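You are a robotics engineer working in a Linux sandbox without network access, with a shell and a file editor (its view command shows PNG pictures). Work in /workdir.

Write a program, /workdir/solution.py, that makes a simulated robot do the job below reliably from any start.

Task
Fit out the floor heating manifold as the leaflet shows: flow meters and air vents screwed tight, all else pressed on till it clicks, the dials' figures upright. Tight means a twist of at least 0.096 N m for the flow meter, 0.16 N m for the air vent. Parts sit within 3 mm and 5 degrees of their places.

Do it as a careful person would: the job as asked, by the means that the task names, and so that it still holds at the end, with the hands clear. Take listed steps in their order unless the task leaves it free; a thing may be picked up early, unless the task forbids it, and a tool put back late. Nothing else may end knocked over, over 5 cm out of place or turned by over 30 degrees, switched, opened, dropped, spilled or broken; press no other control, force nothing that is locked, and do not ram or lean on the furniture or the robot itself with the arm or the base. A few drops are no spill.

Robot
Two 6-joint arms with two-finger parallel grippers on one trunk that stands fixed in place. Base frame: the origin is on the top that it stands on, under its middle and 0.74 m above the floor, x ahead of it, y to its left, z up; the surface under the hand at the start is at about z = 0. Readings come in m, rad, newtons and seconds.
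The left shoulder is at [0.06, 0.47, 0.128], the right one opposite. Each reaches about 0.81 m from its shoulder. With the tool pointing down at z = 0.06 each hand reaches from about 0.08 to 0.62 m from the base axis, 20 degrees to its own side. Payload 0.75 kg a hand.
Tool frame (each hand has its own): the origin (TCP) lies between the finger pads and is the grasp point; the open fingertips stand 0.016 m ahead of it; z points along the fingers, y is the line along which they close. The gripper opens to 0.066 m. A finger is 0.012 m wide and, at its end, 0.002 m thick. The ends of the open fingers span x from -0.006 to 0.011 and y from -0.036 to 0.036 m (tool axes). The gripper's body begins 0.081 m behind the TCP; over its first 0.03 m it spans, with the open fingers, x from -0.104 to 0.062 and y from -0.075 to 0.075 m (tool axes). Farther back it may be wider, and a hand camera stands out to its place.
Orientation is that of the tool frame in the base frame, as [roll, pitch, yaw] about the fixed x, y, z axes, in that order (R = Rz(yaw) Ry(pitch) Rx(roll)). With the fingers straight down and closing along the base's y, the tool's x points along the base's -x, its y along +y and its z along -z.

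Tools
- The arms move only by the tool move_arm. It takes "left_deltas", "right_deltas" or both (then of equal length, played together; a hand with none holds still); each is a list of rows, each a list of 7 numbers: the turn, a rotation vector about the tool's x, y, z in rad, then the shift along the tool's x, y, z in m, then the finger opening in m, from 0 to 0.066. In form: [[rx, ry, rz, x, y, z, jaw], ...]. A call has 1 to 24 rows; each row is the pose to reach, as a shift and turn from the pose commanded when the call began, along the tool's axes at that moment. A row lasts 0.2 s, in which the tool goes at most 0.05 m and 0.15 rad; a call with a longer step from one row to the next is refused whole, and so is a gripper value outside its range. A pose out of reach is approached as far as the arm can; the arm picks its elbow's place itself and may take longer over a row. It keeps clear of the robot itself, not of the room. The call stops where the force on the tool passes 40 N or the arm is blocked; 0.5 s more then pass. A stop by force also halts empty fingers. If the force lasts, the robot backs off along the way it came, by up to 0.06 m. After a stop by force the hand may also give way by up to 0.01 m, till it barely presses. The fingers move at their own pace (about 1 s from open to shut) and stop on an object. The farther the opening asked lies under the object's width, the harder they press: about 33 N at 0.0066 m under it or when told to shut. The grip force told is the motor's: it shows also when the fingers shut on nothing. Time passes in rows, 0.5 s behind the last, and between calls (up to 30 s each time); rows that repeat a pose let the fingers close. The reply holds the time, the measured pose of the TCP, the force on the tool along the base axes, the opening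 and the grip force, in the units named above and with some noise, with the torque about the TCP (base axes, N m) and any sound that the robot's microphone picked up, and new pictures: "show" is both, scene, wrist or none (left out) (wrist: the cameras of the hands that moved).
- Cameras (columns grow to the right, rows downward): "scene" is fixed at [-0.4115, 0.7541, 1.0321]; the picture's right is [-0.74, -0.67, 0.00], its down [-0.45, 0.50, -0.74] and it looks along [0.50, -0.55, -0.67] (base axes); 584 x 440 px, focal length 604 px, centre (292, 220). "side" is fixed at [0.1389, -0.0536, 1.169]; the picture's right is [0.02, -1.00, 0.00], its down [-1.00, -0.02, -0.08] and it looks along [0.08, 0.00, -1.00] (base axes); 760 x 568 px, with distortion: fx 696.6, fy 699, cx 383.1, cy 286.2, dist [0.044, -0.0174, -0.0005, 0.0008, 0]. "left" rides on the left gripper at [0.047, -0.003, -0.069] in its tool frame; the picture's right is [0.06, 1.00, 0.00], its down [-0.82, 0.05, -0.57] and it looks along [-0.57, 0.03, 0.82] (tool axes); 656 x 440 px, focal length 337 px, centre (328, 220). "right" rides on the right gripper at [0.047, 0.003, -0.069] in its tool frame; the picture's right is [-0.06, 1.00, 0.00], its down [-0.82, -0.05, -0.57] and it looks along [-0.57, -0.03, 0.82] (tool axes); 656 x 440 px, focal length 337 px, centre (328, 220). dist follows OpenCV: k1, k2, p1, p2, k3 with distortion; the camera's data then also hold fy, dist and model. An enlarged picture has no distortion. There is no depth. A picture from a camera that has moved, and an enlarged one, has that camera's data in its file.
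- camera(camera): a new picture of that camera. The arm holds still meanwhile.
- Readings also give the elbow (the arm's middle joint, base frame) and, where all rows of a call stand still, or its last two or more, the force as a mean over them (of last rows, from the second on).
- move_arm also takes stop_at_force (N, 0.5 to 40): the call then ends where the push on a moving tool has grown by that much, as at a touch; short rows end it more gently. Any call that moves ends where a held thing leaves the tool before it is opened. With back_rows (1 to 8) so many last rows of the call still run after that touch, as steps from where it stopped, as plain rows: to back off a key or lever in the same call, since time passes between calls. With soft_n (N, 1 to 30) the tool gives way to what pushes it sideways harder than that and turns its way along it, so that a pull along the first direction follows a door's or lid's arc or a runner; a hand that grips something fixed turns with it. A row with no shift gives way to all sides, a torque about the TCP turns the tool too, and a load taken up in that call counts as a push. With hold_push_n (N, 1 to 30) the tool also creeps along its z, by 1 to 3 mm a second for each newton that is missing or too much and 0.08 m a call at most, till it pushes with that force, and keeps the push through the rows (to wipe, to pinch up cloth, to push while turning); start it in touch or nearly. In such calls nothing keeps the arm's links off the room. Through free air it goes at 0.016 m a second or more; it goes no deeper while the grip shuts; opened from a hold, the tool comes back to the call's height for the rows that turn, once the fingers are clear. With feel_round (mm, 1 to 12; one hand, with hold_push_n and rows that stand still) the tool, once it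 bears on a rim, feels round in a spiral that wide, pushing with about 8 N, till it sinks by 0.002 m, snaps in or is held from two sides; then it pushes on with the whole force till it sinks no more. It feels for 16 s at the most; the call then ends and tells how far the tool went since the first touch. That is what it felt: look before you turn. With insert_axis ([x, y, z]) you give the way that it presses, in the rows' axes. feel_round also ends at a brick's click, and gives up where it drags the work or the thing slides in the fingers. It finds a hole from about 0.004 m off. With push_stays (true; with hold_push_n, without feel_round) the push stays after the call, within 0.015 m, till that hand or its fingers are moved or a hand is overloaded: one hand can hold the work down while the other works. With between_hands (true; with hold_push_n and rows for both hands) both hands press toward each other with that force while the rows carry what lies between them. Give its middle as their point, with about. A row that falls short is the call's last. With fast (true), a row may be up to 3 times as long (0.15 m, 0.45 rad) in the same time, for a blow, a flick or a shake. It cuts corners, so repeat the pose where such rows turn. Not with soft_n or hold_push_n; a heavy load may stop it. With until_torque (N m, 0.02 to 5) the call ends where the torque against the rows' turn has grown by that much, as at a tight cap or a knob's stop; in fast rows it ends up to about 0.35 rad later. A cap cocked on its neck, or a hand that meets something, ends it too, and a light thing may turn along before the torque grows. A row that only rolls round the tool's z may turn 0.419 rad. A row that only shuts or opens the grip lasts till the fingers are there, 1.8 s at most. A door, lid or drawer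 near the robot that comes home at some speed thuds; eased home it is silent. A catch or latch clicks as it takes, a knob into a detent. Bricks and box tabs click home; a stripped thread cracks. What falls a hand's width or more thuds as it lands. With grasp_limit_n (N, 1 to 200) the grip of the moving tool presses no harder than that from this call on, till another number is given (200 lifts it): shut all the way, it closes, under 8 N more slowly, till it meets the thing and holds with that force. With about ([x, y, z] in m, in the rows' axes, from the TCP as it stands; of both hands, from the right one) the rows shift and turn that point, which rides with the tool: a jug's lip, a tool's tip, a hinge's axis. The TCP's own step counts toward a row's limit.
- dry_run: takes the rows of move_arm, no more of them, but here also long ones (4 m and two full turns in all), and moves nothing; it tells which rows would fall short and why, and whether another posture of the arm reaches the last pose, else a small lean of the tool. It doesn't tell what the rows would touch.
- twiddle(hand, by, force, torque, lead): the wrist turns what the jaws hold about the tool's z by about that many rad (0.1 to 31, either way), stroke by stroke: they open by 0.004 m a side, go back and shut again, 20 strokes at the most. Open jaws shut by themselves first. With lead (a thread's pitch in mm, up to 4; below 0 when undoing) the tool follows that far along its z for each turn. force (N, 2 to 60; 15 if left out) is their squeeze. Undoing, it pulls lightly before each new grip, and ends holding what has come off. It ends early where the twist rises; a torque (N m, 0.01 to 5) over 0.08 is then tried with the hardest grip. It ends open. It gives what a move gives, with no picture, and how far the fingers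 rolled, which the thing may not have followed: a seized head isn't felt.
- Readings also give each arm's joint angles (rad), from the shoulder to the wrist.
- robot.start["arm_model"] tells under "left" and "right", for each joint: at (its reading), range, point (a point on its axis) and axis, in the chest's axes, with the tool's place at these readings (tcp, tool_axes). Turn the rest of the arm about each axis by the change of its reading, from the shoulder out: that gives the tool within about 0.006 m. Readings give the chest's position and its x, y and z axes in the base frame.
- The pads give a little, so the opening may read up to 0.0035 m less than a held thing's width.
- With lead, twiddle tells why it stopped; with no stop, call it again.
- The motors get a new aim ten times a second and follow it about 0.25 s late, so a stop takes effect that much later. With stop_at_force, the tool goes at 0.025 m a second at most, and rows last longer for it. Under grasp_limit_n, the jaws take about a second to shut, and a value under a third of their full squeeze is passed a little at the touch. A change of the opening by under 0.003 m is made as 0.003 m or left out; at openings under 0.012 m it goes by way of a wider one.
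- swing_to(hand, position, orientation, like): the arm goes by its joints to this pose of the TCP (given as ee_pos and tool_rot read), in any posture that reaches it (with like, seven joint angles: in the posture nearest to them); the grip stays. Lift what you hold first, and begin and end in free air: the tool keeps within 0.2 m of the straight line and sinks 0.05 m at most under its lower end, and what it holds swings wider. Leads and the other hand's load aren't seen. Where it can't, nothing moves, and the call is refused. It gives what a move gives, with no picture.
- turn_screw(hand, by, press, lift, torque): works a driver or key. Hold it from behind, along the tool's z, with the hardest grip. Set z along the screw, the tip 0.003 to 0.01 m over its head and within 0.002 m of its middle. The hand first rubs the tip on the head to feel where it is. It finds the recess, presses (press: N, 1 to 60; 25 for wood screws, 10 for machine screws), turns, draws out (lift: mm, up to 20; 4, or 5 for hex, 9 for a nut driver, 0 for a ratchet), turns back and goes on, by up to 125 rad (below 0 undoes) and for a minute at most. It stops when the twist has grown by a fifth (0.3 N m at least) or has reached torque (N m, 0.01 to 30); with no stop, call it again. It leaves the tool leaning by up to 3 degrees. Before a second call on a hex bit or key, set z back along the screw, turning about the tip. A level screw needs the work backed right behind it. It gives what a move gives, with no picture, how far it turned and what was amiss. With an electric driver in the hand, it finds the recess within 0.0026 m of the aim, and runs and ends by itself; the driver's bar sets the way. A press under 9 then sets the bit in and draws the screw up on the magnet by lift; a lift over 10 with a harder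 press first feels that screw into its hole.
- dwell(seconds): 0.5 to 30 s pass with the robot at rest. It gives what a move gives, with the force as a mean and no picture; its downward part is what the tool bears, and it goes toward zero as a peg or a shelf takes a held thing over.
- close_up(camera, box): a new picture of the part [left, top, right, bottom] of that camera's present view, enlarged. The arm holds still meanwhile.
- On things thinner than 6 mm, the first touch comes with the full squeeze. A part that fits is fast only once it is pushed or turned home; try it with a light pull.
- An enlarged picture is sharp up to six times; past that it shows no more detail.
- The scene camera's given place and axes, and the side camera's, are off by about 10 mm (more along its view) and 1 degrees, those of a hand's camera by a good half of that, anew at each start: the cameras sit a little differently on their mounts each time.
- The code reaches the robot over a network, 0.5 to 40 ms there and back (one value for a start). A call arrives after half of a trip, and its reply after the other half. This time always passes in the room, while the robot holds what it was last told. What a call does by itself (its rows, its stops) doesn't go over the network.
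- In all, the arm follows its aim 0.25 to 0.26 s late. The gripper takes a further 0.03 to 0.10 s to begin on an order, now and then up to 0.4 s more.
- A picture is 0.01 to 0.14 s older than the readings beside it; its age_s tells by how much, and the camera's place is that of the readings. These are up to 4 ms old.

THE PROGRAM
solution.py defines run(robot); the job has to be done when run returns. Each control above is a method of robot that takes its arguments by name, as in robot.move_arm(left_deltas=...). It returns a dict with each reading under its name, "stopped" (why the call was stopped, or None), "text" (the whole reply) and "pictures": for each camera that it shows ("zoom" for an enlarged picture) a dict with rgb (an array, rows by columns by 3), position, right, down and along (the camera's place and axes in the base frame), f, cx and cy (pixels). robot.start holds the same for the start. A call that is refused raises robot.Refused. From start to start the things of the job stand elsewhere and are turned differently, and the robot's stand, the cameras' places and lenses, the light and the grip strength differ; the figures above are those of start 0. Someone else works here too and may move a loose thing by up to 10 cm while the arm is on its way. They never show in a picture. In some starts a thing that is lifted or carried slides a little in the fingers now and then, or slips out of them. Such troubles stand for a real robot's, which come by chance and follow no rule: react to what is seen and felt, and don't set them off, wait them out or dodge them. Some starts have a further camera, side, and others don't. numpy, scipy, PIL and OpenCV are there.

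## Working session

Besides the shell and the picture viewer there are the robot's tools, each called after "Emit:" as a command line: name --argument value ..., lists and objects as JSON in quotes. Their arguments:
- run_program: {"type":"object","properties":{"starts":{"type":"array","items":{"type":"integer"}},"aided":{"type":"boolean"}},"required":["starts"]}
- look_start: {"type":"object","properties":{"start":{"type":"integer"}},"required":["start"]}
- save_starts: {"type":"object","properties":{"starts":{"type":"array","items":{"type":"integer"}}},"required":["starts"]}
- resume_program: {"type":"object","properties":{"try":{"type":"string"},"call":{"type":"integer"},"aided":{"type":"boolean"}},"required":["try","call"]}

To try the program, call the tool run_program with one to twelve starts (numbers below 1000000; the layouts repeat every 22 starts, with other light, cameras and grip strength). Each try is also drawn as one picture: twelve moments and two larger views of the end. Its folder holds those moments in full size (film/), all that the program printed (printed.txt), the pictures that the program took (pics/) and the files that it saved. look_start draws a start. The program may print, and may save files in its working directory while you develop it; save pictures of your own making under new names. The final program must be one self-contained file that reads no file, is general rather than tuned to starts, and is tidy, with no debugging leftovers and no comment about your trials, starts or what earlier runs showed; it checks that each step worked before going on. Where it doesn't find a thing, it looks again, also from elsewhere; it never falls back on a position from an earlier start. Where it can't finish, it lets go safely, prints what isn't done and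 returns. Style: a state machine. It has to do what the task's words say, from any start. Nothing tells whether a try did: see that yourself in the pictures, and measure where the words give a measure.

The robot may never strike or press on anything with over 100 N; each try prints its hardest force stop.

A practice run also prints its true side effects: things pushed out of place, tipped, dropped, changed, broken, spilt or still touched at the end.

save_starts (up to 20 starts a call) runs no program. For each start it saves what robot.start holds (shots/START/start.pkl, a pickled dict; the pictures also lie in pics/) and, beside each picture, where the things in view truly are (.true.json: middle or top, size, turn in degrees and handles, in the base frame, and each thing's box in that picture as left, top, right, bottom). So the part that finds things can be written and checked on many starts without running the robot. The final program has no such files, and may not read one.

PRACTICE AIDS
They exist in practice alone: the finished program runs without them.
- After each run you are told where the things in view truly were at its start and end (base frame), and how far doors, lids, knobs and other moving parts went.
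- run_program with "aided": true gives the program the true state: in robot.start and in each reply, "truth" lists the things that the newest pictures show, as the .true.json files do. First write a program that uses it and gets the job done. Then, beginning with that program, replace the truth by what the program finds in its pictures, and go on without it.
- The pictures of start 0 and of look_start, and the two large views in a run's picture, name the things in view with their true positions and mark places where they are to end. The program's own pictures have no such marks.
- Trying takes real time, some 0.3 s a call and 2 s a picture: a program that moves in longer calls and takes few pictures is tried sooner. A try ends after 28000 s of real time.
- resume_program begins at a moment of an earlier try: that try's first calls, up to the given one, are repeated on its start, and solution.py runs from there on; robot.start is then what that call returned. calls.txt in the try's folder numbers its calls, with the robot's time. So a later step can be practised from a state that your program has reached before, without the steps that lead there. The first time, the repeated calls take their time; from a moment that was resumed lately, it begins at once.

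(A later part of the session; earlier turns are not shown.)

```bash
cd /workdir && cat src/h_room.py src/e_hand.py
```

```text
# ---------------------------------------------------------------- what is known of the room

@dataclass(eq=False)
class Seat:
    """A place on the manifold. The heights are those of the lower end of its part."""
    name: str
    kind: Kind
    spot: np.ndarray
    home: float          # when it is fitted
    entered: float       # when it rests in the seat, not yet pressed or screwed
    gate: float          # when it stands on the seat's rim
    mouth: float         # when it is just free of the seat
    torque: float = 0.0  # the twist that makes it tight, if it is screwed
    filled: bool = False
    fast: bool = False   # whether its part was heard to click or felt to be tight
    done: bool = False
    tries: int = 0
    turned: float = 0.0
    idle_twists: tuple = (WRIST_FRICTION,)  # what the wrist read while the part turned freely
    stiff: int = 0                          # how often it has read a tight part's twist

    def at(self, height, spin=0.0):
        return Pose(self.spot + height * Z, about_z(spin))

    @property
    def part(self):
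        return Part(self.kind, self.at(self.home if self.fast else self.entered))


def leaflet_seats():
    """All seats, in the order of the leaflet's steps."""
    def seat(where, kind, x, y, home, travel, gate, mouth=None, torque=0.0):
        heights = np.array([home, home + travel, gate, mouth or gate]) * MM
        return Seat(f"{kind.name} {where}", kind, np.array([x, y, 0]) * MM, *heights, torque)

    circuits = list(enumerate(CIRCUITS_Y, 1))
    bars = list(zip(("on the flow bar", "on the return bar"), BARS, (RED_DIAL, BLUE_DIAL)))
    return [*(seat(n, METER, FLOW_X, y, PORT_TOP - 10, 5.5, PORT_TOP, torque=0.096) for n, y in circuits),
            *(seat(n, COLLAR, FLOW_X, y, PORT_TOP, 2, PORT_TOP + 12, PORT_TOP + 53) for n, y in circuits),
            *(seat(bar, VENT, x, VENT_Y, level + VENT_RISE - 10, 4.5, level + VENT_RISE, torque=0.16)
              for bar, (x, level, _), _ in bars),
            *(seat(n, RING, RETURN_X, y, VALVE_SHOULDER, 2, VALVE_TOP) for n, y in circuits),
            *(seat(n, ACTUATOR, RETURN_X, y, VALVE_SHOULDER + 4, 2, VALVE_SHOULDER + 12) for n, y in circuits),
            *(seat(bar, kind, x, POCKET_Y, level + POCKET_RISE - 19.5, 2, level + POCKET_RISE)
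              for bar, (x, level, _), kind in bars)]


class Room:
    """The arms, the seats, the loose parts and the part in the hand, all in the manifold's frame."""

    def __init__(self, robot):
        self.robot, self.calibration = robot, Calibration(robot.start)
        self.arms = [Arm(robot, hand, self.calibration) for hand in HANDS]
        self.seats, self.loose = leaflet_seats(), []
        self.leaflet = Pose(0.2 * X)
        self.held = self.taken = None  # a part as last seen and as first seen, in the axes of the tool that holds it
        self.cells = np.array([(x, y, 0.015) for x in np.arange(-0.46, 0.48, 0.025) for y in np.arange(-0.8, 0.86, 0.025)])
        self.cells[Solids(BENCH_SOLIDS[:2]).gaps(self.cells).min(0) < 0, 2] += BLOCK_TOP * MM
        self.interest = np.zeros(len(self.cells))
        self.setbacks = collections.Counter()  # how often an arm and a grip have not got a part into its seat
        self.sighted = set()  # the hands whose fingers have been found in their pictures
        for arm in self.arms:
            self.sight_fingers(arm, robot.start["pictures"][arm.hand])

    def on_table(self, points):
        x, y, _ = np.moveaxis(self.calibration.bench()(points), -1, 0)
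        return (x > -0.1) & (x < 0.74) & (y > -0.72) & (y < 0.56)

    @property
    def fixtures(self):
        return BENCH_SOLIDS + placed(ROOM_SOLIDS, self.calibration.bench().inv) + placed(LEAFLET_SOLIDS, self.leaflet)

    def standing(self, arm):
        """The solids that are no parts, as they are to this arm."""
        return self.fixtures + [solid for other in self.arms if other is not arm for solid in other.solids(other.q)]

    def part_solids(self, without=()):
        return ([solid for seat in self.seats if seat.filled and seat not in without for solid in seat.part.solids]
                + [solid for part in self.loose if part not in without for solid in part.solids])

    def space(self, arm, *without):
        """The room for an arm to move in, without these parts and seats, the other arm being at rest."""
        resting = [solid for other in self.arms if other is not arm for solid in other.solids(REST)]
        return Space(arm, self.fixtures + resting + self.part_solids(without))

    def sight_fingers(self, arm, picture):
        """Finds how the camera sits on the hand from where it sees the fingers."""
        mount_at, pivot = functools.partial(self.calibration.mount, arm.hand), np.zeros(3)
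        view, spread = View(picture, mount_at()), self.calibration.spread(mount_at, pivot)
        fit = max((view.locate(finger_edges(arm.jaw).placed, Pose(depth * MM * Z), pivot, spread, 80, scales=(0.97, 1, 1.03))
                   for depth in range(-18, 19, 6)), key=lambda fit: fit.share)
        if fit.share > 0.8:
            self.calibration.absorb(mount_at, pivot, fit)
            self.sighted.add(arm.hand)

    def look(self, arm):
        """A new view from this hand. What it shows of the manifold corrects the calibration."""
        arm.settle()
        picture = self.robot.camera(camera=arm.hand)["pictures"][arm.hand]
        if arm.hand not in self.sighted and not self.held:
            self.sight_fingers(arm, picture)
        self.calibration.move_to(arm.hand, arm.q)
        view = View(picture, self.calibration.camera(arm.hand, arm.q))
        for hull in finger_hulls(arm.jaw):
            view.hide(arm.tool(hull), 3)
        fingers = view.hidden.copy()
        if self.held:
            view.hide((arm.tool @ self.held.pose)(self.held.kind.shape.hull), 8)
        self.anchor(arm, view)
        view.camera, view.hidden = self.calibration.camera(arm.hand, arm.q), fingers
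        return view

    def anchor(self, arm, view):
        """Finds the manifold in a view: where the calibration expects it, or else farther off."""
        camera_at = functools.partial(self.calibration.camera, arm.hand, arm.q)
        edges_at, pivot = functools.partial(self.landmarks, arm, view.camera.p), view.camera(0.2 * Z)
        covariance = self.calibration.covariance
        for _ in range(2):
            spread = self.calibration.spread(camera_at, pivot)
            reach = 3 * norm(spread[3:]).max() * view.f / 0.2
            if reach > 14:
                steps = (-1, 0, 1) if reach > 120 else (0,)
                starts = [Pose(np.array([x, y, 0]) * norm(spread[3:])) for x in steps for y in steps]
                fit = max((view.locate(edges_at, start, pivot, spread, min(reach, 140), turns=(-0.08, 0, 0.08),
                                       scales=(0.93, 1, 1.07), shrink=3) for start in starts), key=lambda fit: fit.worth)
            else:
                fit = view.fit(edges_at, Pose(), pivot, spread, (10, 3))
            view.anchored = fit.count > (300 if reach > 60 else 100) and fit.share > (0.72 if reach > 20 else 0.58)
            if view.anchored:
                return self.calibration.absorb(camera_at, pivot, fit)
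            if fit.count < 100:
                break
            self.calibration.loosen(arm.hand)
        self.calibration.covariance = covariance

    def landmarks(self, arm, eye, pose):
        """The edges of the manifold and of the parts fitted to it."""
        local = pose.inv(eye)
        edges = Edges.join([bench_edges(local), *(seat.kind.shape.edges(seat.part.pose, local, 2.5 * MM)
                                                  for seat in self.seats if seat.done)])
        return edges[~Solids(self.standing(arm) + self.part_solids()).covers(edges.point, local)].placed(pose)

    def finder(self, arm, view):
        return Finder(view, self.standing(arm) + self.part_solids(self.loose), self.on_table)

    def missing(self, kind):
        """How many parts of this kind are not accounted for."""
        return (kind.count - sum(seat.filled for seat in self.seats if seat.kind is kind)
                - sum(part.kind is kind for part in self.loose))

    def scan(self, arm, view):
        """Brings the list of loose parts up to date with a view."""
        finder = self.finder(arm, view)
        for part in sorted(self.loose, key=lambda part: norm(part.middle - finder.eye)):
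            in_sight = finder.colour_match(part)[0] * well_seen(part.middle, finder.eye)
            found = finder.again(part) if in_sight > 0.35 else None
            if found:
                finder.claim(found)
                if found.doubt < 1.5 * part.doubt or norm(found.middle - part.middle) > 12 * MM:
                    part.pose, part.doubt = found.pose, found.doubt
                part.merit = max(part.merit, found.merit)
            elif in_sight > 0.75 and norm(part.middle - finder.eye) < 0.4:
                self.lose(part)
        kinds = [kind for kind in KINDS if not all(seat.filled for seat in self.seats if seat.kind is kind)]
        for found in finder.new_parts(kinds):
            twins = [part for part in self.loose if norm((part.middle - found.middle)[:2]) < 16 * MM + part.doubt / 2]
            if all(found.doubt < twin.doubt for twin in twins):
                self.loose = [part for part in self.loose if part not in twins] + [found]
        seen = self.sees(view, finder.standing, self.cells)
        self.interest[seen] *= np.where(norm(self.cells[seen] - finder.eye) < 0.4, 0.03, 0.3)

    def lose(self, part):
        """Strikes a part off the list and marks the table round it as worth a look."""
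        self.loose = [other for other in self.loose if other is not part]
        self.wonder(part.middle)

    def wonder(self, point=None):
        """Makes the table near this point worth a look, or else all of it."""
        open_ground = self.on_table(self.cells) & (Solids(self.fixtures[2:]).gaps(self.cells).min(0) > 0.01)
        if point is None:
            x, y, z = self.calibration.bench()(self.cells).T
            worth = np.where((x > 0) & (y < 0.48) & (y > -0.63) & (z < BLOCK_TOP * MM), 1, 0.25)
        else:
            worth = 8 * np.exp(-(norm((self.cells - point)[:, :2]) / 0.11) ** 2)
        self.interest = np.maximum(self.interest, worth * open_ground)

    @staticmethod
    def sees(view, solids, points):
        """Which of these points a view shows well enough to find a part there."""
        seen = well_seen(points, view.camera.p)
        for shift in (X, -X, Y, -Y):
            seen &= view.shows(view.project(points + 0.018 * shift))
        seen[seen] = ~solids.covers(points[seen], view.camera.p)
        return seen

    def vantage(self, arms, centre, distance, points, weights):
        """The arm and the posture from which most of these weighted points can be seen, or None."""
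        best = (0, None, None)
        keep = (weights > 0.02 * weights.max()) & (norm(points - centre) < 0.4)
        for arm in arms:
            solids = Solids(self.fixtures + self.part_solids(self.loose))
            view = View(self.robot.start["pictures"][arm.hand], self.calibration.mount(arm.hand))
            for hull in finger_hulls(JAW_OPEN):
                view.hide(hull)

            def worth(camera):
                view.camera = camera
                return weights[keep] @ self.sees(view, solids, points[keep])

            value, q = self.space(arm).vantage(centre, distance, worth)
            value *= 0.7 if arm.at_rest else 1
            if value > best[0]:
                best = (value, arm, q)
        return best[1:] if best[0] else None

    def next_vantage(self):
        """Where to look next for loose parts."""
        while self.interest.max() > 0.01:
            near = norm(self.cells[:, None, :2] - self.cells[None, self.interest > 0.01, :2]) < 0.13
            centre = self.cells[((near @ self.interest[self.interest > 0.01]) * self.interest ** 0.25).argmax()]
            found = (self.vantage(self.arms, centre, 0.33, self.cells, self.interest)
                     or self.vantage(self.arms, centre, 0.22, self.cells, self.interest))
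            self.interest[norm(self.cells - centre) < 0.06] *= 0.4 if found else 0
            if found:
                return found
        return None

    def sight_held(self, arm, view):
        """Finds how the part lies in the fingers: as first seen, unless it has slid. Tells whether it was seen."""
        shape = self.held.kind.shape

        def locate(part, sizes, reach, **options):
            pose, spread = arm.tool @ part.pose, np.diag(np.r_[np.array(sizes[:3]) * DEG, np.array(sizes[3:]) * MM])
            return view.locate(lambda there: shape.edges(there, view.camera.p), pose, pose(shape.middle),
                               np.kron(np.eye(2), arm.tool.R) @ spread, reach, **options)

        sure = self.taken.doubt == 0
        fit = locate(self.taken, (0.4, 0.4, 0.4, 0.3, 0.3, 0.3) if sure else (0.7, 0.7, 0.7, 2, 0.6, 2), 4 if sure else 16)
        slid = locate(self.held, (1.5, 8, 1.5, 5, 0.8, 5), 50, turns=(-0.3, -0.15, 0, 0.15, 0.3), scales=(0.88, 1, 1.13))
        lead = -0.02 if self.taken.doubt > 5 * MM else 0.13 if slid.share > 0.7 else 0.25
        if slid.share > fit.share + lead:
            fit, sure = slid, False
        if fit.share < 0.4:
            return False
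        self.held.pose = arm.tool.inv @ fit.pose
        if not sure:
            self.taken = Part(self.held.kind, self.held.pose)
        return True

    def sight_seated(self, arm, view, seat):
        """The pose of the part in a seat, or None if it is not seen there."""
        others = Solids(self.standing(arm) + self.part_solids([seat]))

        def edges_at(pose):
            edges = seat.kind.shape.edges(pose, view.camera.p)
            return edges[~others.covers(edges.point, view.camera.p)]

        spread = np.diag([2 * DEG, 2 * DEG, 0.01 * DEG, 0.6 * MM, 0.6 * MM, 3 * MM])
        fit = view.locate(edges_at, seat.part.pose, seat.part.pose.p, spread, 16)
        return fit.pose if fit.share > 0.45 else None



# ---------------------------------------------------------------- arm and hand

HANDS = ("left", "right")
SIDE = {"left": 1, "right": -1}
UPPER_ARM, FOREARM, HAND_LENGTH = np.array([0.05955, 0, 0.3]), 0.3, 0.1998
JOINT_RANGE = np.array([[-3.05, 3.05], [-1.81, 1.22], [0.04, 3.10], [-3.05, 3.05], [0.2, 2.19], [-3.05, 3.05]]).T


def shoulder(hand):
    return np.array([0.06, 0.47 * SIDE[hand], 0.128])


def links(hand, q):
    """Upper arm, forearm and tool at these six joint angles, as poses of shoulder, elbow and TCP."""
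    upper = Pose(shoulder(hand), about_z(q[0]) @ about_y(q[1]))
    fore = upper @ Pose(UPPER_ARM, about_y(q[2]))
    wrist = fore @ Pose(FOREARM * Z, about_z(q[3]) @ about_y(q[4]) @ about_z(q[5]))
    return upper, fore, wrist.shifted(HAND_LENGTH * wrist.axis)


def forward(hand, q):
    return links(hand, q)[2]


def inverse(hand, pose):
    """The joint angles for a pose of the TCP, elbow up, or None where the arm is too short."""
    x, y, z = pose.p - HAND_LENGTH * pose.axis - shoulder(hand)
    upper, offset = math.hypot(*UPPER_ARM), math.atan2(UPPER_ARM[0], UPPER_ARM[2])
    cosine = (x * x + y * y + z * z - upper ** 2 - FOREARM ** 2) / (2 * upper * FOREARM)
    if abs(cosine) > 1:
        return None
    bend, waist = math.acos(cosine), math.atan2(y, x)
    lean = math.atan2(math.hypot(x, y), z) - math.atan2(FOREARM * math.sin(bend), upper + FOREARM * cosine)
    M = (about_z(waist) @ about_y(lean + bend)).T @ pose.R
    return np.array([waist, lean - offset, bend + offset, math.atan2(M[1, 2], M[0, 2]),
                     math.acos(min(1, max(-1, M[2, 2]))), math.atan2(M[2, 1], -M[2, 0])])


def jacobian(function, values, step=1e-5):
    """How the pose that a function gives turns and shifts with each of its values."""
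    here = function(values)
    columns = []
    for nudge in step * np.eye(len(values)):
        there = function(values + nudge)
        spin = there.R @ here.R.T
        columns.append(np.r_[spin[2, 1], spin[0, 2], spin[1, 0], there.p - here.p] / step)
    return np.array(columns).T


# Cross sections of a finger in mm, in tool axes: z, x from and to, y from and to beyond the half opening.
FINGER = np.array([[16, -0.5, 9.5, -0.6, 2], [0, -6, 13, 0.8, 7.5], [-30, -15.7, 18.9, 3.5, 20.3],
                   [-44, -22, 28, 5, 29], [-66, -26, 33, 5.5, 29]]) * MM


def finger_hulls(jaw):
    """The corners of the fingers' outer and inner halves, in tool axes."""
    return [np.array([[x, side * (y + jaw / 2), z] for z, *rest in sections for x in rest[:2] for y in rest[2:]])
            for sections in (FINGER[:3], FINGER[2:]) for side in (-1, 1)]


def finger_edges(jaw):
    """The outlines of the fingers as the hand's own camera sees them, in tool axes."""
    pieces = []
    for side in (-1, 1):
        inner, outer, tip, back, front = (np.array([x * MM, side * (y * MM + jaw / 2), z * MM]) for x, y, z in (
            (-0.5, -0.6, 14.6), (9.5, -0.6, 14.6), (9.5, 0.1, 14.6), (-15.7, 3.5, -31.4), (18.9, 20.3, -31.4)))
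        for start, end, inward, count in ((tip, front, -side * Y - X, 24), (inner, outer, side * Y - Z, 8),
                                          (inner, back, side * Y + X, 24)):
            share = (np.arange(count)[:, None] + 0.7) / (count + 0.4)
            pieces.append(Edges.of(start + share * (end - start), unit(end - start), inward, "bright"))
    return Edges.join(pieces)


def picture_pose(picture):
    axes = np.array([picture["right"], picture["down"], picture["along"]]).T
    return Pose(picture["position"], Rotation.from_matrix(axes).as_matrix())


def read_pose(reply, hand):
    return Pose(reply[f"{hand}_ee_pos"], Rotation.from_euler("xyz", reply[f"{hand}_tool_rot"]).as_matrix())


def joint_signs(hand):
    return np.array([-SIDE[hand], 1, 1, -SIDE[hand], 1, -SIDE[hand]])


def read_joints(reply, hand):
    """The six joint readings, refined by the finer reading of the tool's pose."""
    q = np.delete(reply[f"{hand}_joint angles"], 2) * joint_signs(hand)
    weights = np.r_[1, 1, 1, 3, 3, 3]
    slopes = weights[:, None] * jacobian(lambda angles: forward(hand, angles), q)
    miss = weights * forward(hand, q).twist_to(read_pose(reply, hand))
    return q + np.linalg.solve(slopes.T @ slopes + 0.5 * np.eye(6), slopes.T @ miss)


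class Calibration:
    """A Kalman filter on where the hands and their cameras truly are, in the manifold's frame.

    Its state is the manifold's place (x, y, z, turn) and, for each hand, the offsets of
    the joints, the error of the camera's mount and a small error that holds near one posture only.
    """
    NEARBY = np.r_[[0.12 * DEG] * 3, [0.5 * MM] * 3]
    FLOOR = np.diag(np.r_[[0.05 * DEG] * 3, [0.15 * MM] * 3] ** 2)

    def __init__(self, start):
        per_hand = np.r_[np.array([1.2, 1, 1.2, 3, 3, 3, 0.5, 0.5, 0.3]) * DEG, [5 * MM] * 3, self.NEARBY]
        self.covariance = np.diag(np.r_[0.05, 0.08, 1 * MM, 2 * DEG, per_hand, per_hand] ** 2)
        self.state = np.r_[0.33, -0.05, np.zeros(38)]
        self.slot = {hand: [slice(4 + 18 * i + k, 10 + 18 * i + k) for k in (0, 6, 12)] for i, hand in enumerate(HANDS)}
        self.drawn = {hand: read_pose(start, hand).inv @ picture_pose(start["pictures"][hand]) for hand in HANDS}
        self.posture = {hand: np.zeros(6) for hand in HANDS}

    def bench(self, state=None):
        state = self.state if state is None else state
        return Pose(state[:3], about_z(state[3]))

    def offsets(self, hand):
        return self.state[self.slot[hand][0]]

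    def nearness(self, hand, q):
        return math.exp(-((q - self.posture[hand]) ** 2).sum() / 0.5)

    def tool(self, hand, q, state=None):
        """Where the TCP is when the joints read q."""
        state = self.state if state is None else state
        offsets, _, nearby = (state[part] for part in self.slot[hand])
        pose = self.bench(state).inv @ forward(hand, q + offsets)
        return pose.twisted(nearby * self.nearness(hand, q), pose.p)

    def mount(self, hand, state=None):
        state = self.state if state is None else state
        return self.drawn[hand].twisted(state[self.slot[hand][1]], self.drawn[hand].p)

    def camera(self, hand, q, state=None):
        return self.tool(hand, q, state) @ self.mount(hand, state)

    def joints(self, hand, pose):
        """What the joints read when the TCP is at this pose, or None where the arm is too short."""
        offsets, _, nearby = (self.state[part] for part in self.slot[hand])
        q = inverse(hand, self.bench() @ pose)
        if q is not None and (nearness := self.nearness(hand, q - offsets)) > 0.01:
            q = inverse(hand, self.bench() @ pose.twisted(-nearness * nearby, pose.p))
        return None if q is None else q - offsets

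    def move_to(self, hand, q):
        part, kept = self.slot[hand][2], self.nearness(hand, q)
        self.state[part] *= kept
        self.covariance[part] *= kept
        self.covariance[:, part] *= kept
        self.covariance[part, part] += np.diag(self.NEARBY ** 2) * (1 - kept ** 2)
        self.posture[hand] = q

    def loosen(self, hand):
        """Allows for a hand being farther off than the earlier views suggest."""
        extra = np.zeros(len(self.state))
        extra[self.slot[hand][0]], extra[self.slot[hand][2]] = 0.25 * DEG, 8 * self.NEARBY
        self.covariance = self.covariance + np.diag(extra ** 2)

    def seeming(self, camera_at, pivot):
        """Where a fixed point would seem to be to the camera as now believed, given the true state."""
        believed = camera_at(self.state)
        return lambda state: believed @ camera_at(state).inv @ Pose(pivot)

    def spread(self, camera_at, pivot):
        slopes = jacobian(self.seeming(camera_at, pivot), self.state)
        return np.linalg.cholesky(slopes @ self.covariance @ slopes.T + self.FLOOR)

    def absorb(self, camera_at, pivot, fit):
        """Takes in the fit of a model that is known to lie at the origin."""
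        seeming, seen = self.seeming(camera_at, pivot), fit.pose @ Pose(pivot)
        information = np.linalg.solve(np.eye(6) + fit.information @ self.FLOOR, fit.information)
        state = self.state
        for _ in range(3):
            slopes = jacobian(seeming, state)
            cross = self.covariance @ slopes.T
            gain = cross @ np.linalg.solve(np.eye(6) + information @ slopes @ cross, information)
            state = self.state + gain @ (seeming(state).twist_to(seen) + slopes @ (state - self.state))
        covariance = self.covariance - gain @ cross.T
        self.state, self.covariance = state, (covariance + covariance.T) / 2
```

```bash
cd /workdir && cat src/j_job.py
```

```text
# ---------------------------------------------------------------- the job

class State(enum.Enum):
    """Each state is the method of Job of the same name, which returns the next state."""
    LOCATE = "find the manifold and the leaflet"
    PLAN = "choose the next part"
    SEARCH = "look for a part that is missing"
    APPROACH = "bring the hand over the part"
    SHOVE = "push the part out of a tight place"
    GRASP = "take the part"
    CARRY = "bring the part over its seat"
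    SET_DOWN = "lay the part on the table for another grip"
    INSERT = "put the part into its seat"
    PRESS = "press the part till it clicks"
    RELEASE = "let go of the part in its seat"
    SCREW = "screw the part tight"
    CHECK = "look at the part in its seat"
    RECOVER = "get clear after a mishap"
    FINISH = "let go, withdraw and report"
    END = "end"


MOST_STATES, MOST_TRIES, MOST_SEARCHES, MOST_MISHAPS = 900, 10, 30, 60
# Poses of the left tool from which to look at the manifold: x, y, z in mm, yaw and tilt in degrees.
FIRST_VIEWS = ((-125, 120, 280, -25, 5), (-20, 70, 210, -110, -20), (20, 150, 220, 10, 5), (-70, 140, 270, -40, 0),
               (-40, 230, 280, -70, 0), (-60, 30, 260, -50, -15), (-150, 40, 260, 0, 10))
# Offsets at which a part is tried on its seat: along the hand, where its camera judges worst, and sideways.
PECKS = np.array([(0, 0), (1.3, 0), (-1.3, 0), (0.6, 1.2), (-0.6, -1.2), (-0.6, 1.2), (0.6, -1.2), (2.6, 0), (-2.6, 0)]) * MM
ENTRY = 3.3 * MM  # how far under the rim a part has to get
FIRM_PUSH, HARDEST_PUSH = 36, 48
THREAD_PITCH, THREAD_TURNS = 1.6 * MM, 2.8
TIGHT_MARGIN = 1.25


class Job:
    def __init__(self, robot):
        self.room = Room(robot)
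        self.arm = self.room.arms[0]
        self.pick = self.seat = self.spin = None
        self.spoilt = []
        self.searches = self.mishaps = self.fumbles = 0

    def run(self, state=State.LOCATE):
        for count in itertools.count():
            if state is State.END:
                return
            state = self.step(State.FINISH if count == MOST_STATES else state)

    def step(self, state):
        try:
            return getattr(self, state.name.lower())()
        except Mishap as mishap:
            print(f"Could not {state.value}: {mishap}.")
            self.mishaps += 1
            return State.RECOVER if self.mishaps < MOST_MISHAPS else State.FINISH

    # -- moves and looks that several states use

    def go(self, arm, q, opening=None):
        """Takes an arm to a posture through free air."""
        held = self.room.held
        if not arm.in_step:
            arm.swing(arm.q)
        load = held and (held.pose(held.kind.shape.hull), 0)
        route = self.room.space(arm).route(q, max(arm.jaw, min(opening or 0, JAW_OPEN)), load)
        if route is None:
            raise Mishap("there is no clear way")
        arm.grip, (path, pace) = opening or arm.grip, route
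        arm.follow(path, step=0.045 * pace, spin=(0.135 if held else 0.25) * pace)

    def travel(self, arm, q, opening=None):
        """The same, once the other arm is out of the way."""
        for other in self.room.arms:
            if other is not arm and not other.at_rest:
                self.arm = other
                self.go(other, REST, JAW_OPEN)
        self.arm = arm
        self.go(arm, q, opening)

    def travel_to(self, arm, tool, opening=None):
        q = self.room.space(arm).posture(tool)
        if q is None:
            raise Mishap("a pose is out of reach")
        self.travel(arm, q, opening)

    def look_from(self, arm, q):
        self.travel(arm, q, JAW_OPEN)
        return self.room.look(arm)

    def look_at_held(self):
        """Checks the hold and finds the part in the fingers. Tells whether it was seen."""
        self.arm.check_hold()
        view = self.room.look(self.arm)
        seen = self.room.sight_held(self.arm, view)
        if seen and self.room.held.kind in DIALS:
            upright = read_dial(view, self.arm.tool @ self.room.held.pose)
            self.room.held.read = upright is not None
            if upright:
                self.room.held.pose = self.arm.tool.inv @ upright
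        return seen

    def look_at_seat(self, view):
        """The pose of the part in the seat, a dial's with its x to the top of its figures, or None."""
        pose = self.room.sight_seated(self.arm, view, self.seat)
        return read_dial(view, pose) if pose and self.seat.kind in DIALS else pose

    def sits_well(self, pose):
        """Whether a part in this pose is as far in as it should be by now, and square."""
        seat = self.seat
        if not pose or not (seat.fast or seat.torque):
            return False
        highest = seat.home + 3 * MM if seat.fast else seat.gate - 1.5 * MM
        return bool(pose.p[2] < highest and abs(turn_vector(pose.R)[2]) < 4 * DEG)

    def tool_for(self, height, offset=0):
        """The tool's pose that has the held part upright over its seat at this height."""
        return self.seat.at(height, self.spin).shifted(offset) @ self.room.held.pose.inv

    @property
    def held_end(self):
        return (self.arm.tool @ self.room.held.pose).p

    @property
    def held_grip(self):
        return Grip(self.room.held.pose.inv, self.arm.width)

    def let_go(self, force=0):
        self.arm.relax(force)
        self.room.held = None
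        self.arm.set_grip(max(self.arm.jaw, self.arm.width) + PLAY)
        self.arm.line(backed(self.arm.tool, STAND_OFF))

    def hover(self, offset, rim):
        self.arm.line(self.tool_for(rim + 3 * MM, offset), within=0.5 * MM)

    def sink(self, offset, rim, floor):
        """Lowers the part past the rim till it bears on something. Gives the height at which it stops."""
        for height in np.arange(rim - 3.5 * MM, floor - 1.5 * MM, -3 * MM):
            self.arm.line(self.tool_for(height, offset), step=4 * MM)
            if self.held_end[2] - height > 2.6 * MM or self.arm.clicked:
                break
        return self.held_end[2]

    def push(self, force):
        """Presses the part straight down from where it is."""
        offset = (self.held_end - self.seat.spot) * (1, 1, 0)
        self.arm.press(self.tool_for(self.held_end[2], offset), self.held_end, force)

    def feel_rim(self, across):
        """The height at which the part stands on the seat's rim, going by the arm's readings, or None if unclear."""
        gate, rims = self.seat.gate, []
        for offset in (5 * MM * across, -5 * MM * across):
            self.hover(offset, gate + 1 * MM)
            rims.append(self.sink(offset, gate, gate - 6 * MM))
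            self.arm.line(self.arm.tool.shifted((max(gate - rims[-1], 0) + 4 * MM) * Z))
            if abs(rims[-1] - gate) < 2 * MM:
                return rims[-1]
        return max(rims) if np.ptp(rims) < 1.5 * MM and abs(max(rims) - gate) < 4.5 * MM else None

    def peck(self, offset, rim):
        """Tries the part on its seat at this offset. Tells whether it went in."""
        self.hover(offset, rim)
        depth = rim - self.sink(offset, rim, rim - self.seat.gate + self.seat.home)
        if 1.2 * MM < depth < ENTRY and not self.arm.clicked:
            self.push(16)
            depth = rim - self.held_end[2]
        if depth < ENTRY and not self.arm.clicked:
            self.arm.line(self.arm.tool.shifted((max(depth, 0) + 3 * MM) * Z))
        return depth >= ENTRY or self.arm.clicked

    def draw_out(self):
        """Lifts the part off its seat, for another try as it is or in a new grip."""
        self.arm.line(self.tool_for(self.seat.mouth + HOVER))
        self.fumbles += 1
        return State.INSERT if self.fumbles < 3 else State.SET_DOWN

    def stroke(self, strokes, point):
        """Grips the part in its seat and turns it once, or till it is tight. Gives the number of spins made."""
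        arm, seat, path = self.arm, self.seat, strokes.path
        arm.pinch(seat.kind.width)
        done = 0
        while done < len(path) - 1 and not seat.fast:
            slack = seat.turned < (THREAD_TURNS - 0.9) * TURN
            count = min(9 if slack else 2 if seat.stiff else 5, len(path) - 1 - done)
            arm.follow(arm.q + path[done + 1:done + count + 1] - path[done], spin=strokes.spin, **arm.bearing_down(point, 3))
            done += count
            seat.turned += count * SPINS[1]
            if slack:
                seat.idle_twists += (arm.twist,)
            elif arm.twist - np.median(seat.idle_twists) > TIGHT_MARGIN * seat.torque * math.cos(strokes.lean):
                seat.stiff += 1
            seat.fast = seat.stiff >= 3
        arm.relax()
        arm.set_grip(seat.kind.width + 1.5 * PLAY)
        return done

    # -- the states

    def locate(self):
        room, views = self.room, []
        for arm in room.arms[::-1]:
            side, anchored = SIDE[arm.hand], 0
            for x, y, z, yaw, tilt in FIRST_VIEWS:
                tool = Pose(np.array([x, y * side, z]) * MM, about_z(yaw * side * DEG) @ DOWN @ about_y(tilt * DEG))
                if anchored < 3 and (q := room.space(arm).nearest_posture(tool)) is not None:
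                    view = self.look_from(arm, q)
                    anchored += view.anchored
                    views += [(arm, view)] * view.anchored
            if anchored < 2:
                print("The manifold was not found.")
                return State.FINISH
        room.leaflet = find_leaflet([view for _, view in views])
        room.wonder()
        for arm, view in views:
            room.scan(arm, view)
        return State.PLAN

    def plan(self):
        seats = [seat for seat in self.room.seats if not seat.done]
        if not seats or any(seat.tries >= MOST_TRIES for seat in seats):
            return State.FINISH
        self.seat = next((seat for seat in seats if seat.filled), None)
        if self.seat:
            return State.SCREW
        self.pick = Chooser(self.room, seats[0].kind, self.spoilt).choose()
        return State.APPROACH if self.pick else State.SEARCH

    def search(self):
        room = self.room
        self.searches += 1
        if self.searches > MOST_SEARCHES:
            return State.FINISH
        if self.searches == 1:
            kind = next(seat.kind for seat in room.seats if not seat.done)
            for part in room.loose:
                if part.kind is kind:
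                    part.doubt = 10 * MM
                    room.wonder(part.middle)
        if room.interest.sum() < 15:
            room.wonder()
        if vantage := room.next_vantage():
            room.scan(vantage[0], self.look_from(*vantage))
        return State.PLAN

    def approach(self):
        room, pick = self.room, self.pick
        arm, part, planned = pick.arm, pick.part, pick.tool
        self.spoilt.append(dataclasses.replace(pick, part=dataclasses.replace(part)))
        self.travel_to(arm, backed(planned, STAND_OFF), pick.grip.opening + PLAY)
        view = room.look(arm)
        part.doubt = max(part.doubt, 3 * MM)
        room.scan(arm, view)
        if part not in room.loose:
            return State.PLAN
        if part.kind in DIALS and not part.read and (upright := read_dial(view, part.pose)):
            part.pose, part.read = upright, True
            self.spoilt.pop()
            return State.PLAN
        rating = Chooser(room, part.kind).rate_pick(arm, part, pick.grip, pick.spin, -math.inf)
        shift = planned.twist_to(pick.tool)
        if norm(shift[3:]) > 12 * MM or norm(shift[:3]) > 0.4 or rating < min(0, pick.score - 1.5 * MM):
            return State.PLAN
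        return State.GRASP if pick.shove is None else State.SHOVE

    def shove(self):
        pick, arm, part, start = self.pick, self.arm, self.pick.part, self.pick.tool
        arm.set_grip(pick.grip.opening)
        arm.line(backed(start, 20 * MM), within=1 * MM)
        for share in np.linspace(0, 1, 2 + int(norm(pick.shove) / 0.012)):
            arm.line(start.shifted(share * pick.shove), step=6 * MM)
            if norm(start.p + share * pick.shove - arm.tool.p) > 6 * MM:
                break
        part.pose, part.doubt = part.pose.shifted(max(share - 8 * MM / norm(pick.shove), 0) * pick.shove), 15 * MM
        arm.line(backed(arm.tool.shifted(-6 * MM * unit(pick.shove)), STAND_OFF))
        self.room.wonder(part.middle)
        self.room.scan(arm, self.room.look(arm))
        return State.PLAN

    def grasp(self):
        room, pick = self.room, self.pick
        arm, part = pick.arm, pick.part
        if room.space(arm, part).rate([pick.tool], arm.jaw) < GOOD:
            arm.grip = pick.grip.opening
        arm.line(backed(pick.tool, 17 * MM))
        found = room.finder(arm, room.look(arm)).again(part)
        if not found:
            arm.line(backed(pick.tool, STAND_OFF))
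            room.lose(part)
            return State.PLAN
        part.pose = found.pose
        arm.line(backed(pick.tool, 15 * MM), within=(0.5 if pick.relay else 1) * MM)
        arm.line(pick.tool, step=6 * MM)
        if (pick.tool.p - arm.tool.p) @ pick.tool.axis > 4 * MM:
            raise Mishap("the fingers met something")
        room.loose.remove(part)
        room.held = Part(part.kind, arm.tool.inv @ part.pose, read=part.read)
        room.held.pose.p[1] -= room.held.pose(pick.grip.pose(0.01 * Z)[2] * Z)[1]
        room.taken = dataclasses.replace(room.held, doubt=(10 if part.propped else 2) * MM)
        self.searches = self.fumbles = 0
        arm.pinch(pick.grip.width)
        arm.line(arm.tool.shifted((2 * LIFT if part.on_seat else LIFT) * Z))
        seen = self.look_at_held()
        if seen:
            self.spoilt.pop()
        return State.CARRY if seen and not pick.relay else State.SET_DOWN

    def carry(self):
        held, arm = self.room.held, self.arm
        if held.kind in DIALS and not held.read:
            return State.SET_DOWN
        spins = (0.0,) if held.read else tuple(SPINS)
        _, self.spin, self.seat = Chooser(self.room, held.kind).seat_for(arm, self.held_grip, spins)
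        if self.seat is None:
            return State.SET_DOWN
        arm.clicked = False
        self.travel_to(arm, self.tool_for(self.seat.mouth + HOVER))
        return State.INSERT if self.look_at_held() else State.SET_DOWN

    def set_down(self):
        room, arm, held, self.seat = self.room, self.arm, self.room.held, None
        room.setbacks[arm, self.pick.grip] += not self.pick.relay
        chooser = Chooser(room, held.kind)
        staged = chooser.stage(arm, self.held_grip) or next(chooser.stagings(arm, self.held_grip), None)
        laid, tool = staged if staged and self.fumbles < 4 else (self.pick.part, self.pick.part.pose @ held.pose.inv)
        end = tool @ held.pose
        self.travel_to(arm, tool.shifted(LIFT * Z))
        self.look_at_held()
        tool = end @ room.held.pose.inv
        arm.line(tool.shifted(8 * MM * Z))
        arm.line(tool.shifted(-1.5 * MM * Z), step=4 * MM)
        laid.doubt = 10 * MM
        room.loose.append(laid)
        self.let_go()
        room.scan(arm, room.look(arm))
        return State.PLAN

    def insert(self):
        seat, arm = self.seat, self.arm
        seat.tries += 1
        if seat.mouth > seat.gate:
            arm.line(self.tool_for(seat.mouth + 3 * MM), within=1.2 * MM)
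            arm.line(self.tool_for(seat.gate + 8 * MM), step=12 * MM)
        arm.line(self.tool_for(seat.gate + 4 * MM), within=1 * MM)
        if self.look_at_held():
            across = unit(arm.tool.R[:, 1] * (1, 1, 0))
            rim = self.feel_rim(across) if seat.torque else seat.gate
            if rim and any(self.peck(along * np.cross(Z, across) + sideways * across, rim) for along, sideways in PECKS):
                if not seat.torque:
                    return State.PRESS
                self.look_at_held()
                if rim - self.held_end[2] > 0.6 * ENTRY:
                    return State.RELEASE
        return self.draw_out()

    def press(self):
        arm, force, limit = self.arm, 18, min(FIRM_PUSH + 4 * (self.seat.tries - 1), HARDEST_PUSH)
        for _ in range(10):
            if not arm.clicked and self.held_end[2] > self.seat.home - 7 * MM:
                self.push(force)
                force += min(12, 1.2 * (limit - norm(arm.force)))
        if not arm.clicked:
            arm.relax()
        return State.RELEASE if arm.clicked else self.draw_out()

    def release(self):
        self.seat.filled = True
        self.let_go(10)
        self.seat.fast = self.arm.clicked and not self.seat.torque
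        return State.CHECK

    def screw(self):
        room, seat = self.room, self.seat
        seat.tries, seat.stiff = seat.tries + 1, 0
        opening, point = seat.kind.width + 1.5 * PLAY, seat.at(seat.entered + 41 * MM).p
        strokes = max((room.space(arm, seat).strokes(point, opening) for arm in room.arms), key=lambda option: option.value)
        if not strokes.postures:
            raise Mishap("no hand can turn it")
        arm, limit = strokes.arm, seat.turned + 5 * TURN
        self.travel_to(arm, backed(strokes.tools[0], STAND_OFF), opening)
        room.look(arm)
        while seat.turned < limit and not seat.fast:
            first = strokes.tools[0].shifted(-THREAD_PITCH * np.clip(seat.turned / TURN - 0.5, 0, THREAD_TURNS) * Z)
            if norm((first.p - arm.tool.p) * (1, 1, 0.4)) > 1.3 * MM:
                arm.line(first, within=1 * MM)
            done = self.stroke(strokes, point)
            if not seat.fast:
                arm.follow(arm.q + strokes.path[done - 1::-1] - strokes.path[done], spin=max(strokes.spin, 0.25))
        arm.line(backed(arm.tool, STAND_OFF))
        return State.CHECK

    def check(self):
        room, seat = self.room, self.seat
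        pose = self.look_at_seat(room.look(self.arm))
        if not self.sits_well(pose):
            top = seat.part.pose((seat.kind.shape.top + 3 * MM) * Z)
            if vantage := room.vantage([self.arm], top, 0.15, top[None], np.ones(1)):
                pose = self.look_at_seat(self.look_from(*vantage)) or pose
        threaded = bool(pose) and (0 < seat.turned < 4 * TURN or seat.stiff > 0)
        seat.filled = self.sits_well(pose) or threaded
        seat.done = seat.fast = seat.fast and self.sits_well(pose)
        if not seat.filled:
            seat.turned, seat.stiff = 0.0, 0
            if pose:
                room.loose.append(Part(seat.kind, seat.at(pose.p[2], turn_vector(pose.R)[2]), read=seat.kind in DIALS))
            else:
                room.wonder(seat.spot)
        return State.PLAN

    def recover(self):
        room, arm, held, seat = self.room, self.arm, self.room.held, self.seat
        at_seat = held and seat and norm(self.held_end - seat.at(seat.gate).p) < seat.mouth - seat.gate + 2 * HOVER
        if at_seat and (arm.clicked or not arm.holding):
            return State.RELEASE
        if held and arm.holding:
            self.fumbles += 1
            with contextlib.suppress(Mishap):
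                arm.line(arm.tool.shifted((seat.mouth + HOVER - self.held_end[2] if at_seat else 2 * HOVER) * Z))
            return State.CARRY if self.look_at_held() and self.fumbles < 3 and not self.pick.relay else State.SET_DOWN
        if held:
            room.wonder(self.held_end)
        room.held = None
        with contextlib.suppress(Mishap):
            arm.set_grip(arm.grip or max(arm.jaw, arm.width) + PLAY)
            arm.line(backed(arm.tool, STAND_OFF if arm.tool.p[2] < 0.18 else 0))
        if seat and seat.filled and not seat.done:
            return State.CHECK
        room.scan(arm, room.look(arm))
        return State.PLAN

    def finish(self):
        if self.room.held and self.arm.holding:
            with contextlib.suppress(Mishap):
                self.set_down()
        for arm in sorted(self.room.arms, key=lambda arm: arm is not self.arm):
            with contextlib.suppress(Mishap):
                self.go(arm, REST, None if arm.holding else JAW_OPEN)
        undone = [seat.name for seat in self.room.seats if not seat.done]
        print("Not done: " + ", ".join(undone) if undone else "The manifold is fitted out.")
        return State.END


def run(robot):
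    Job(robot).run()
```

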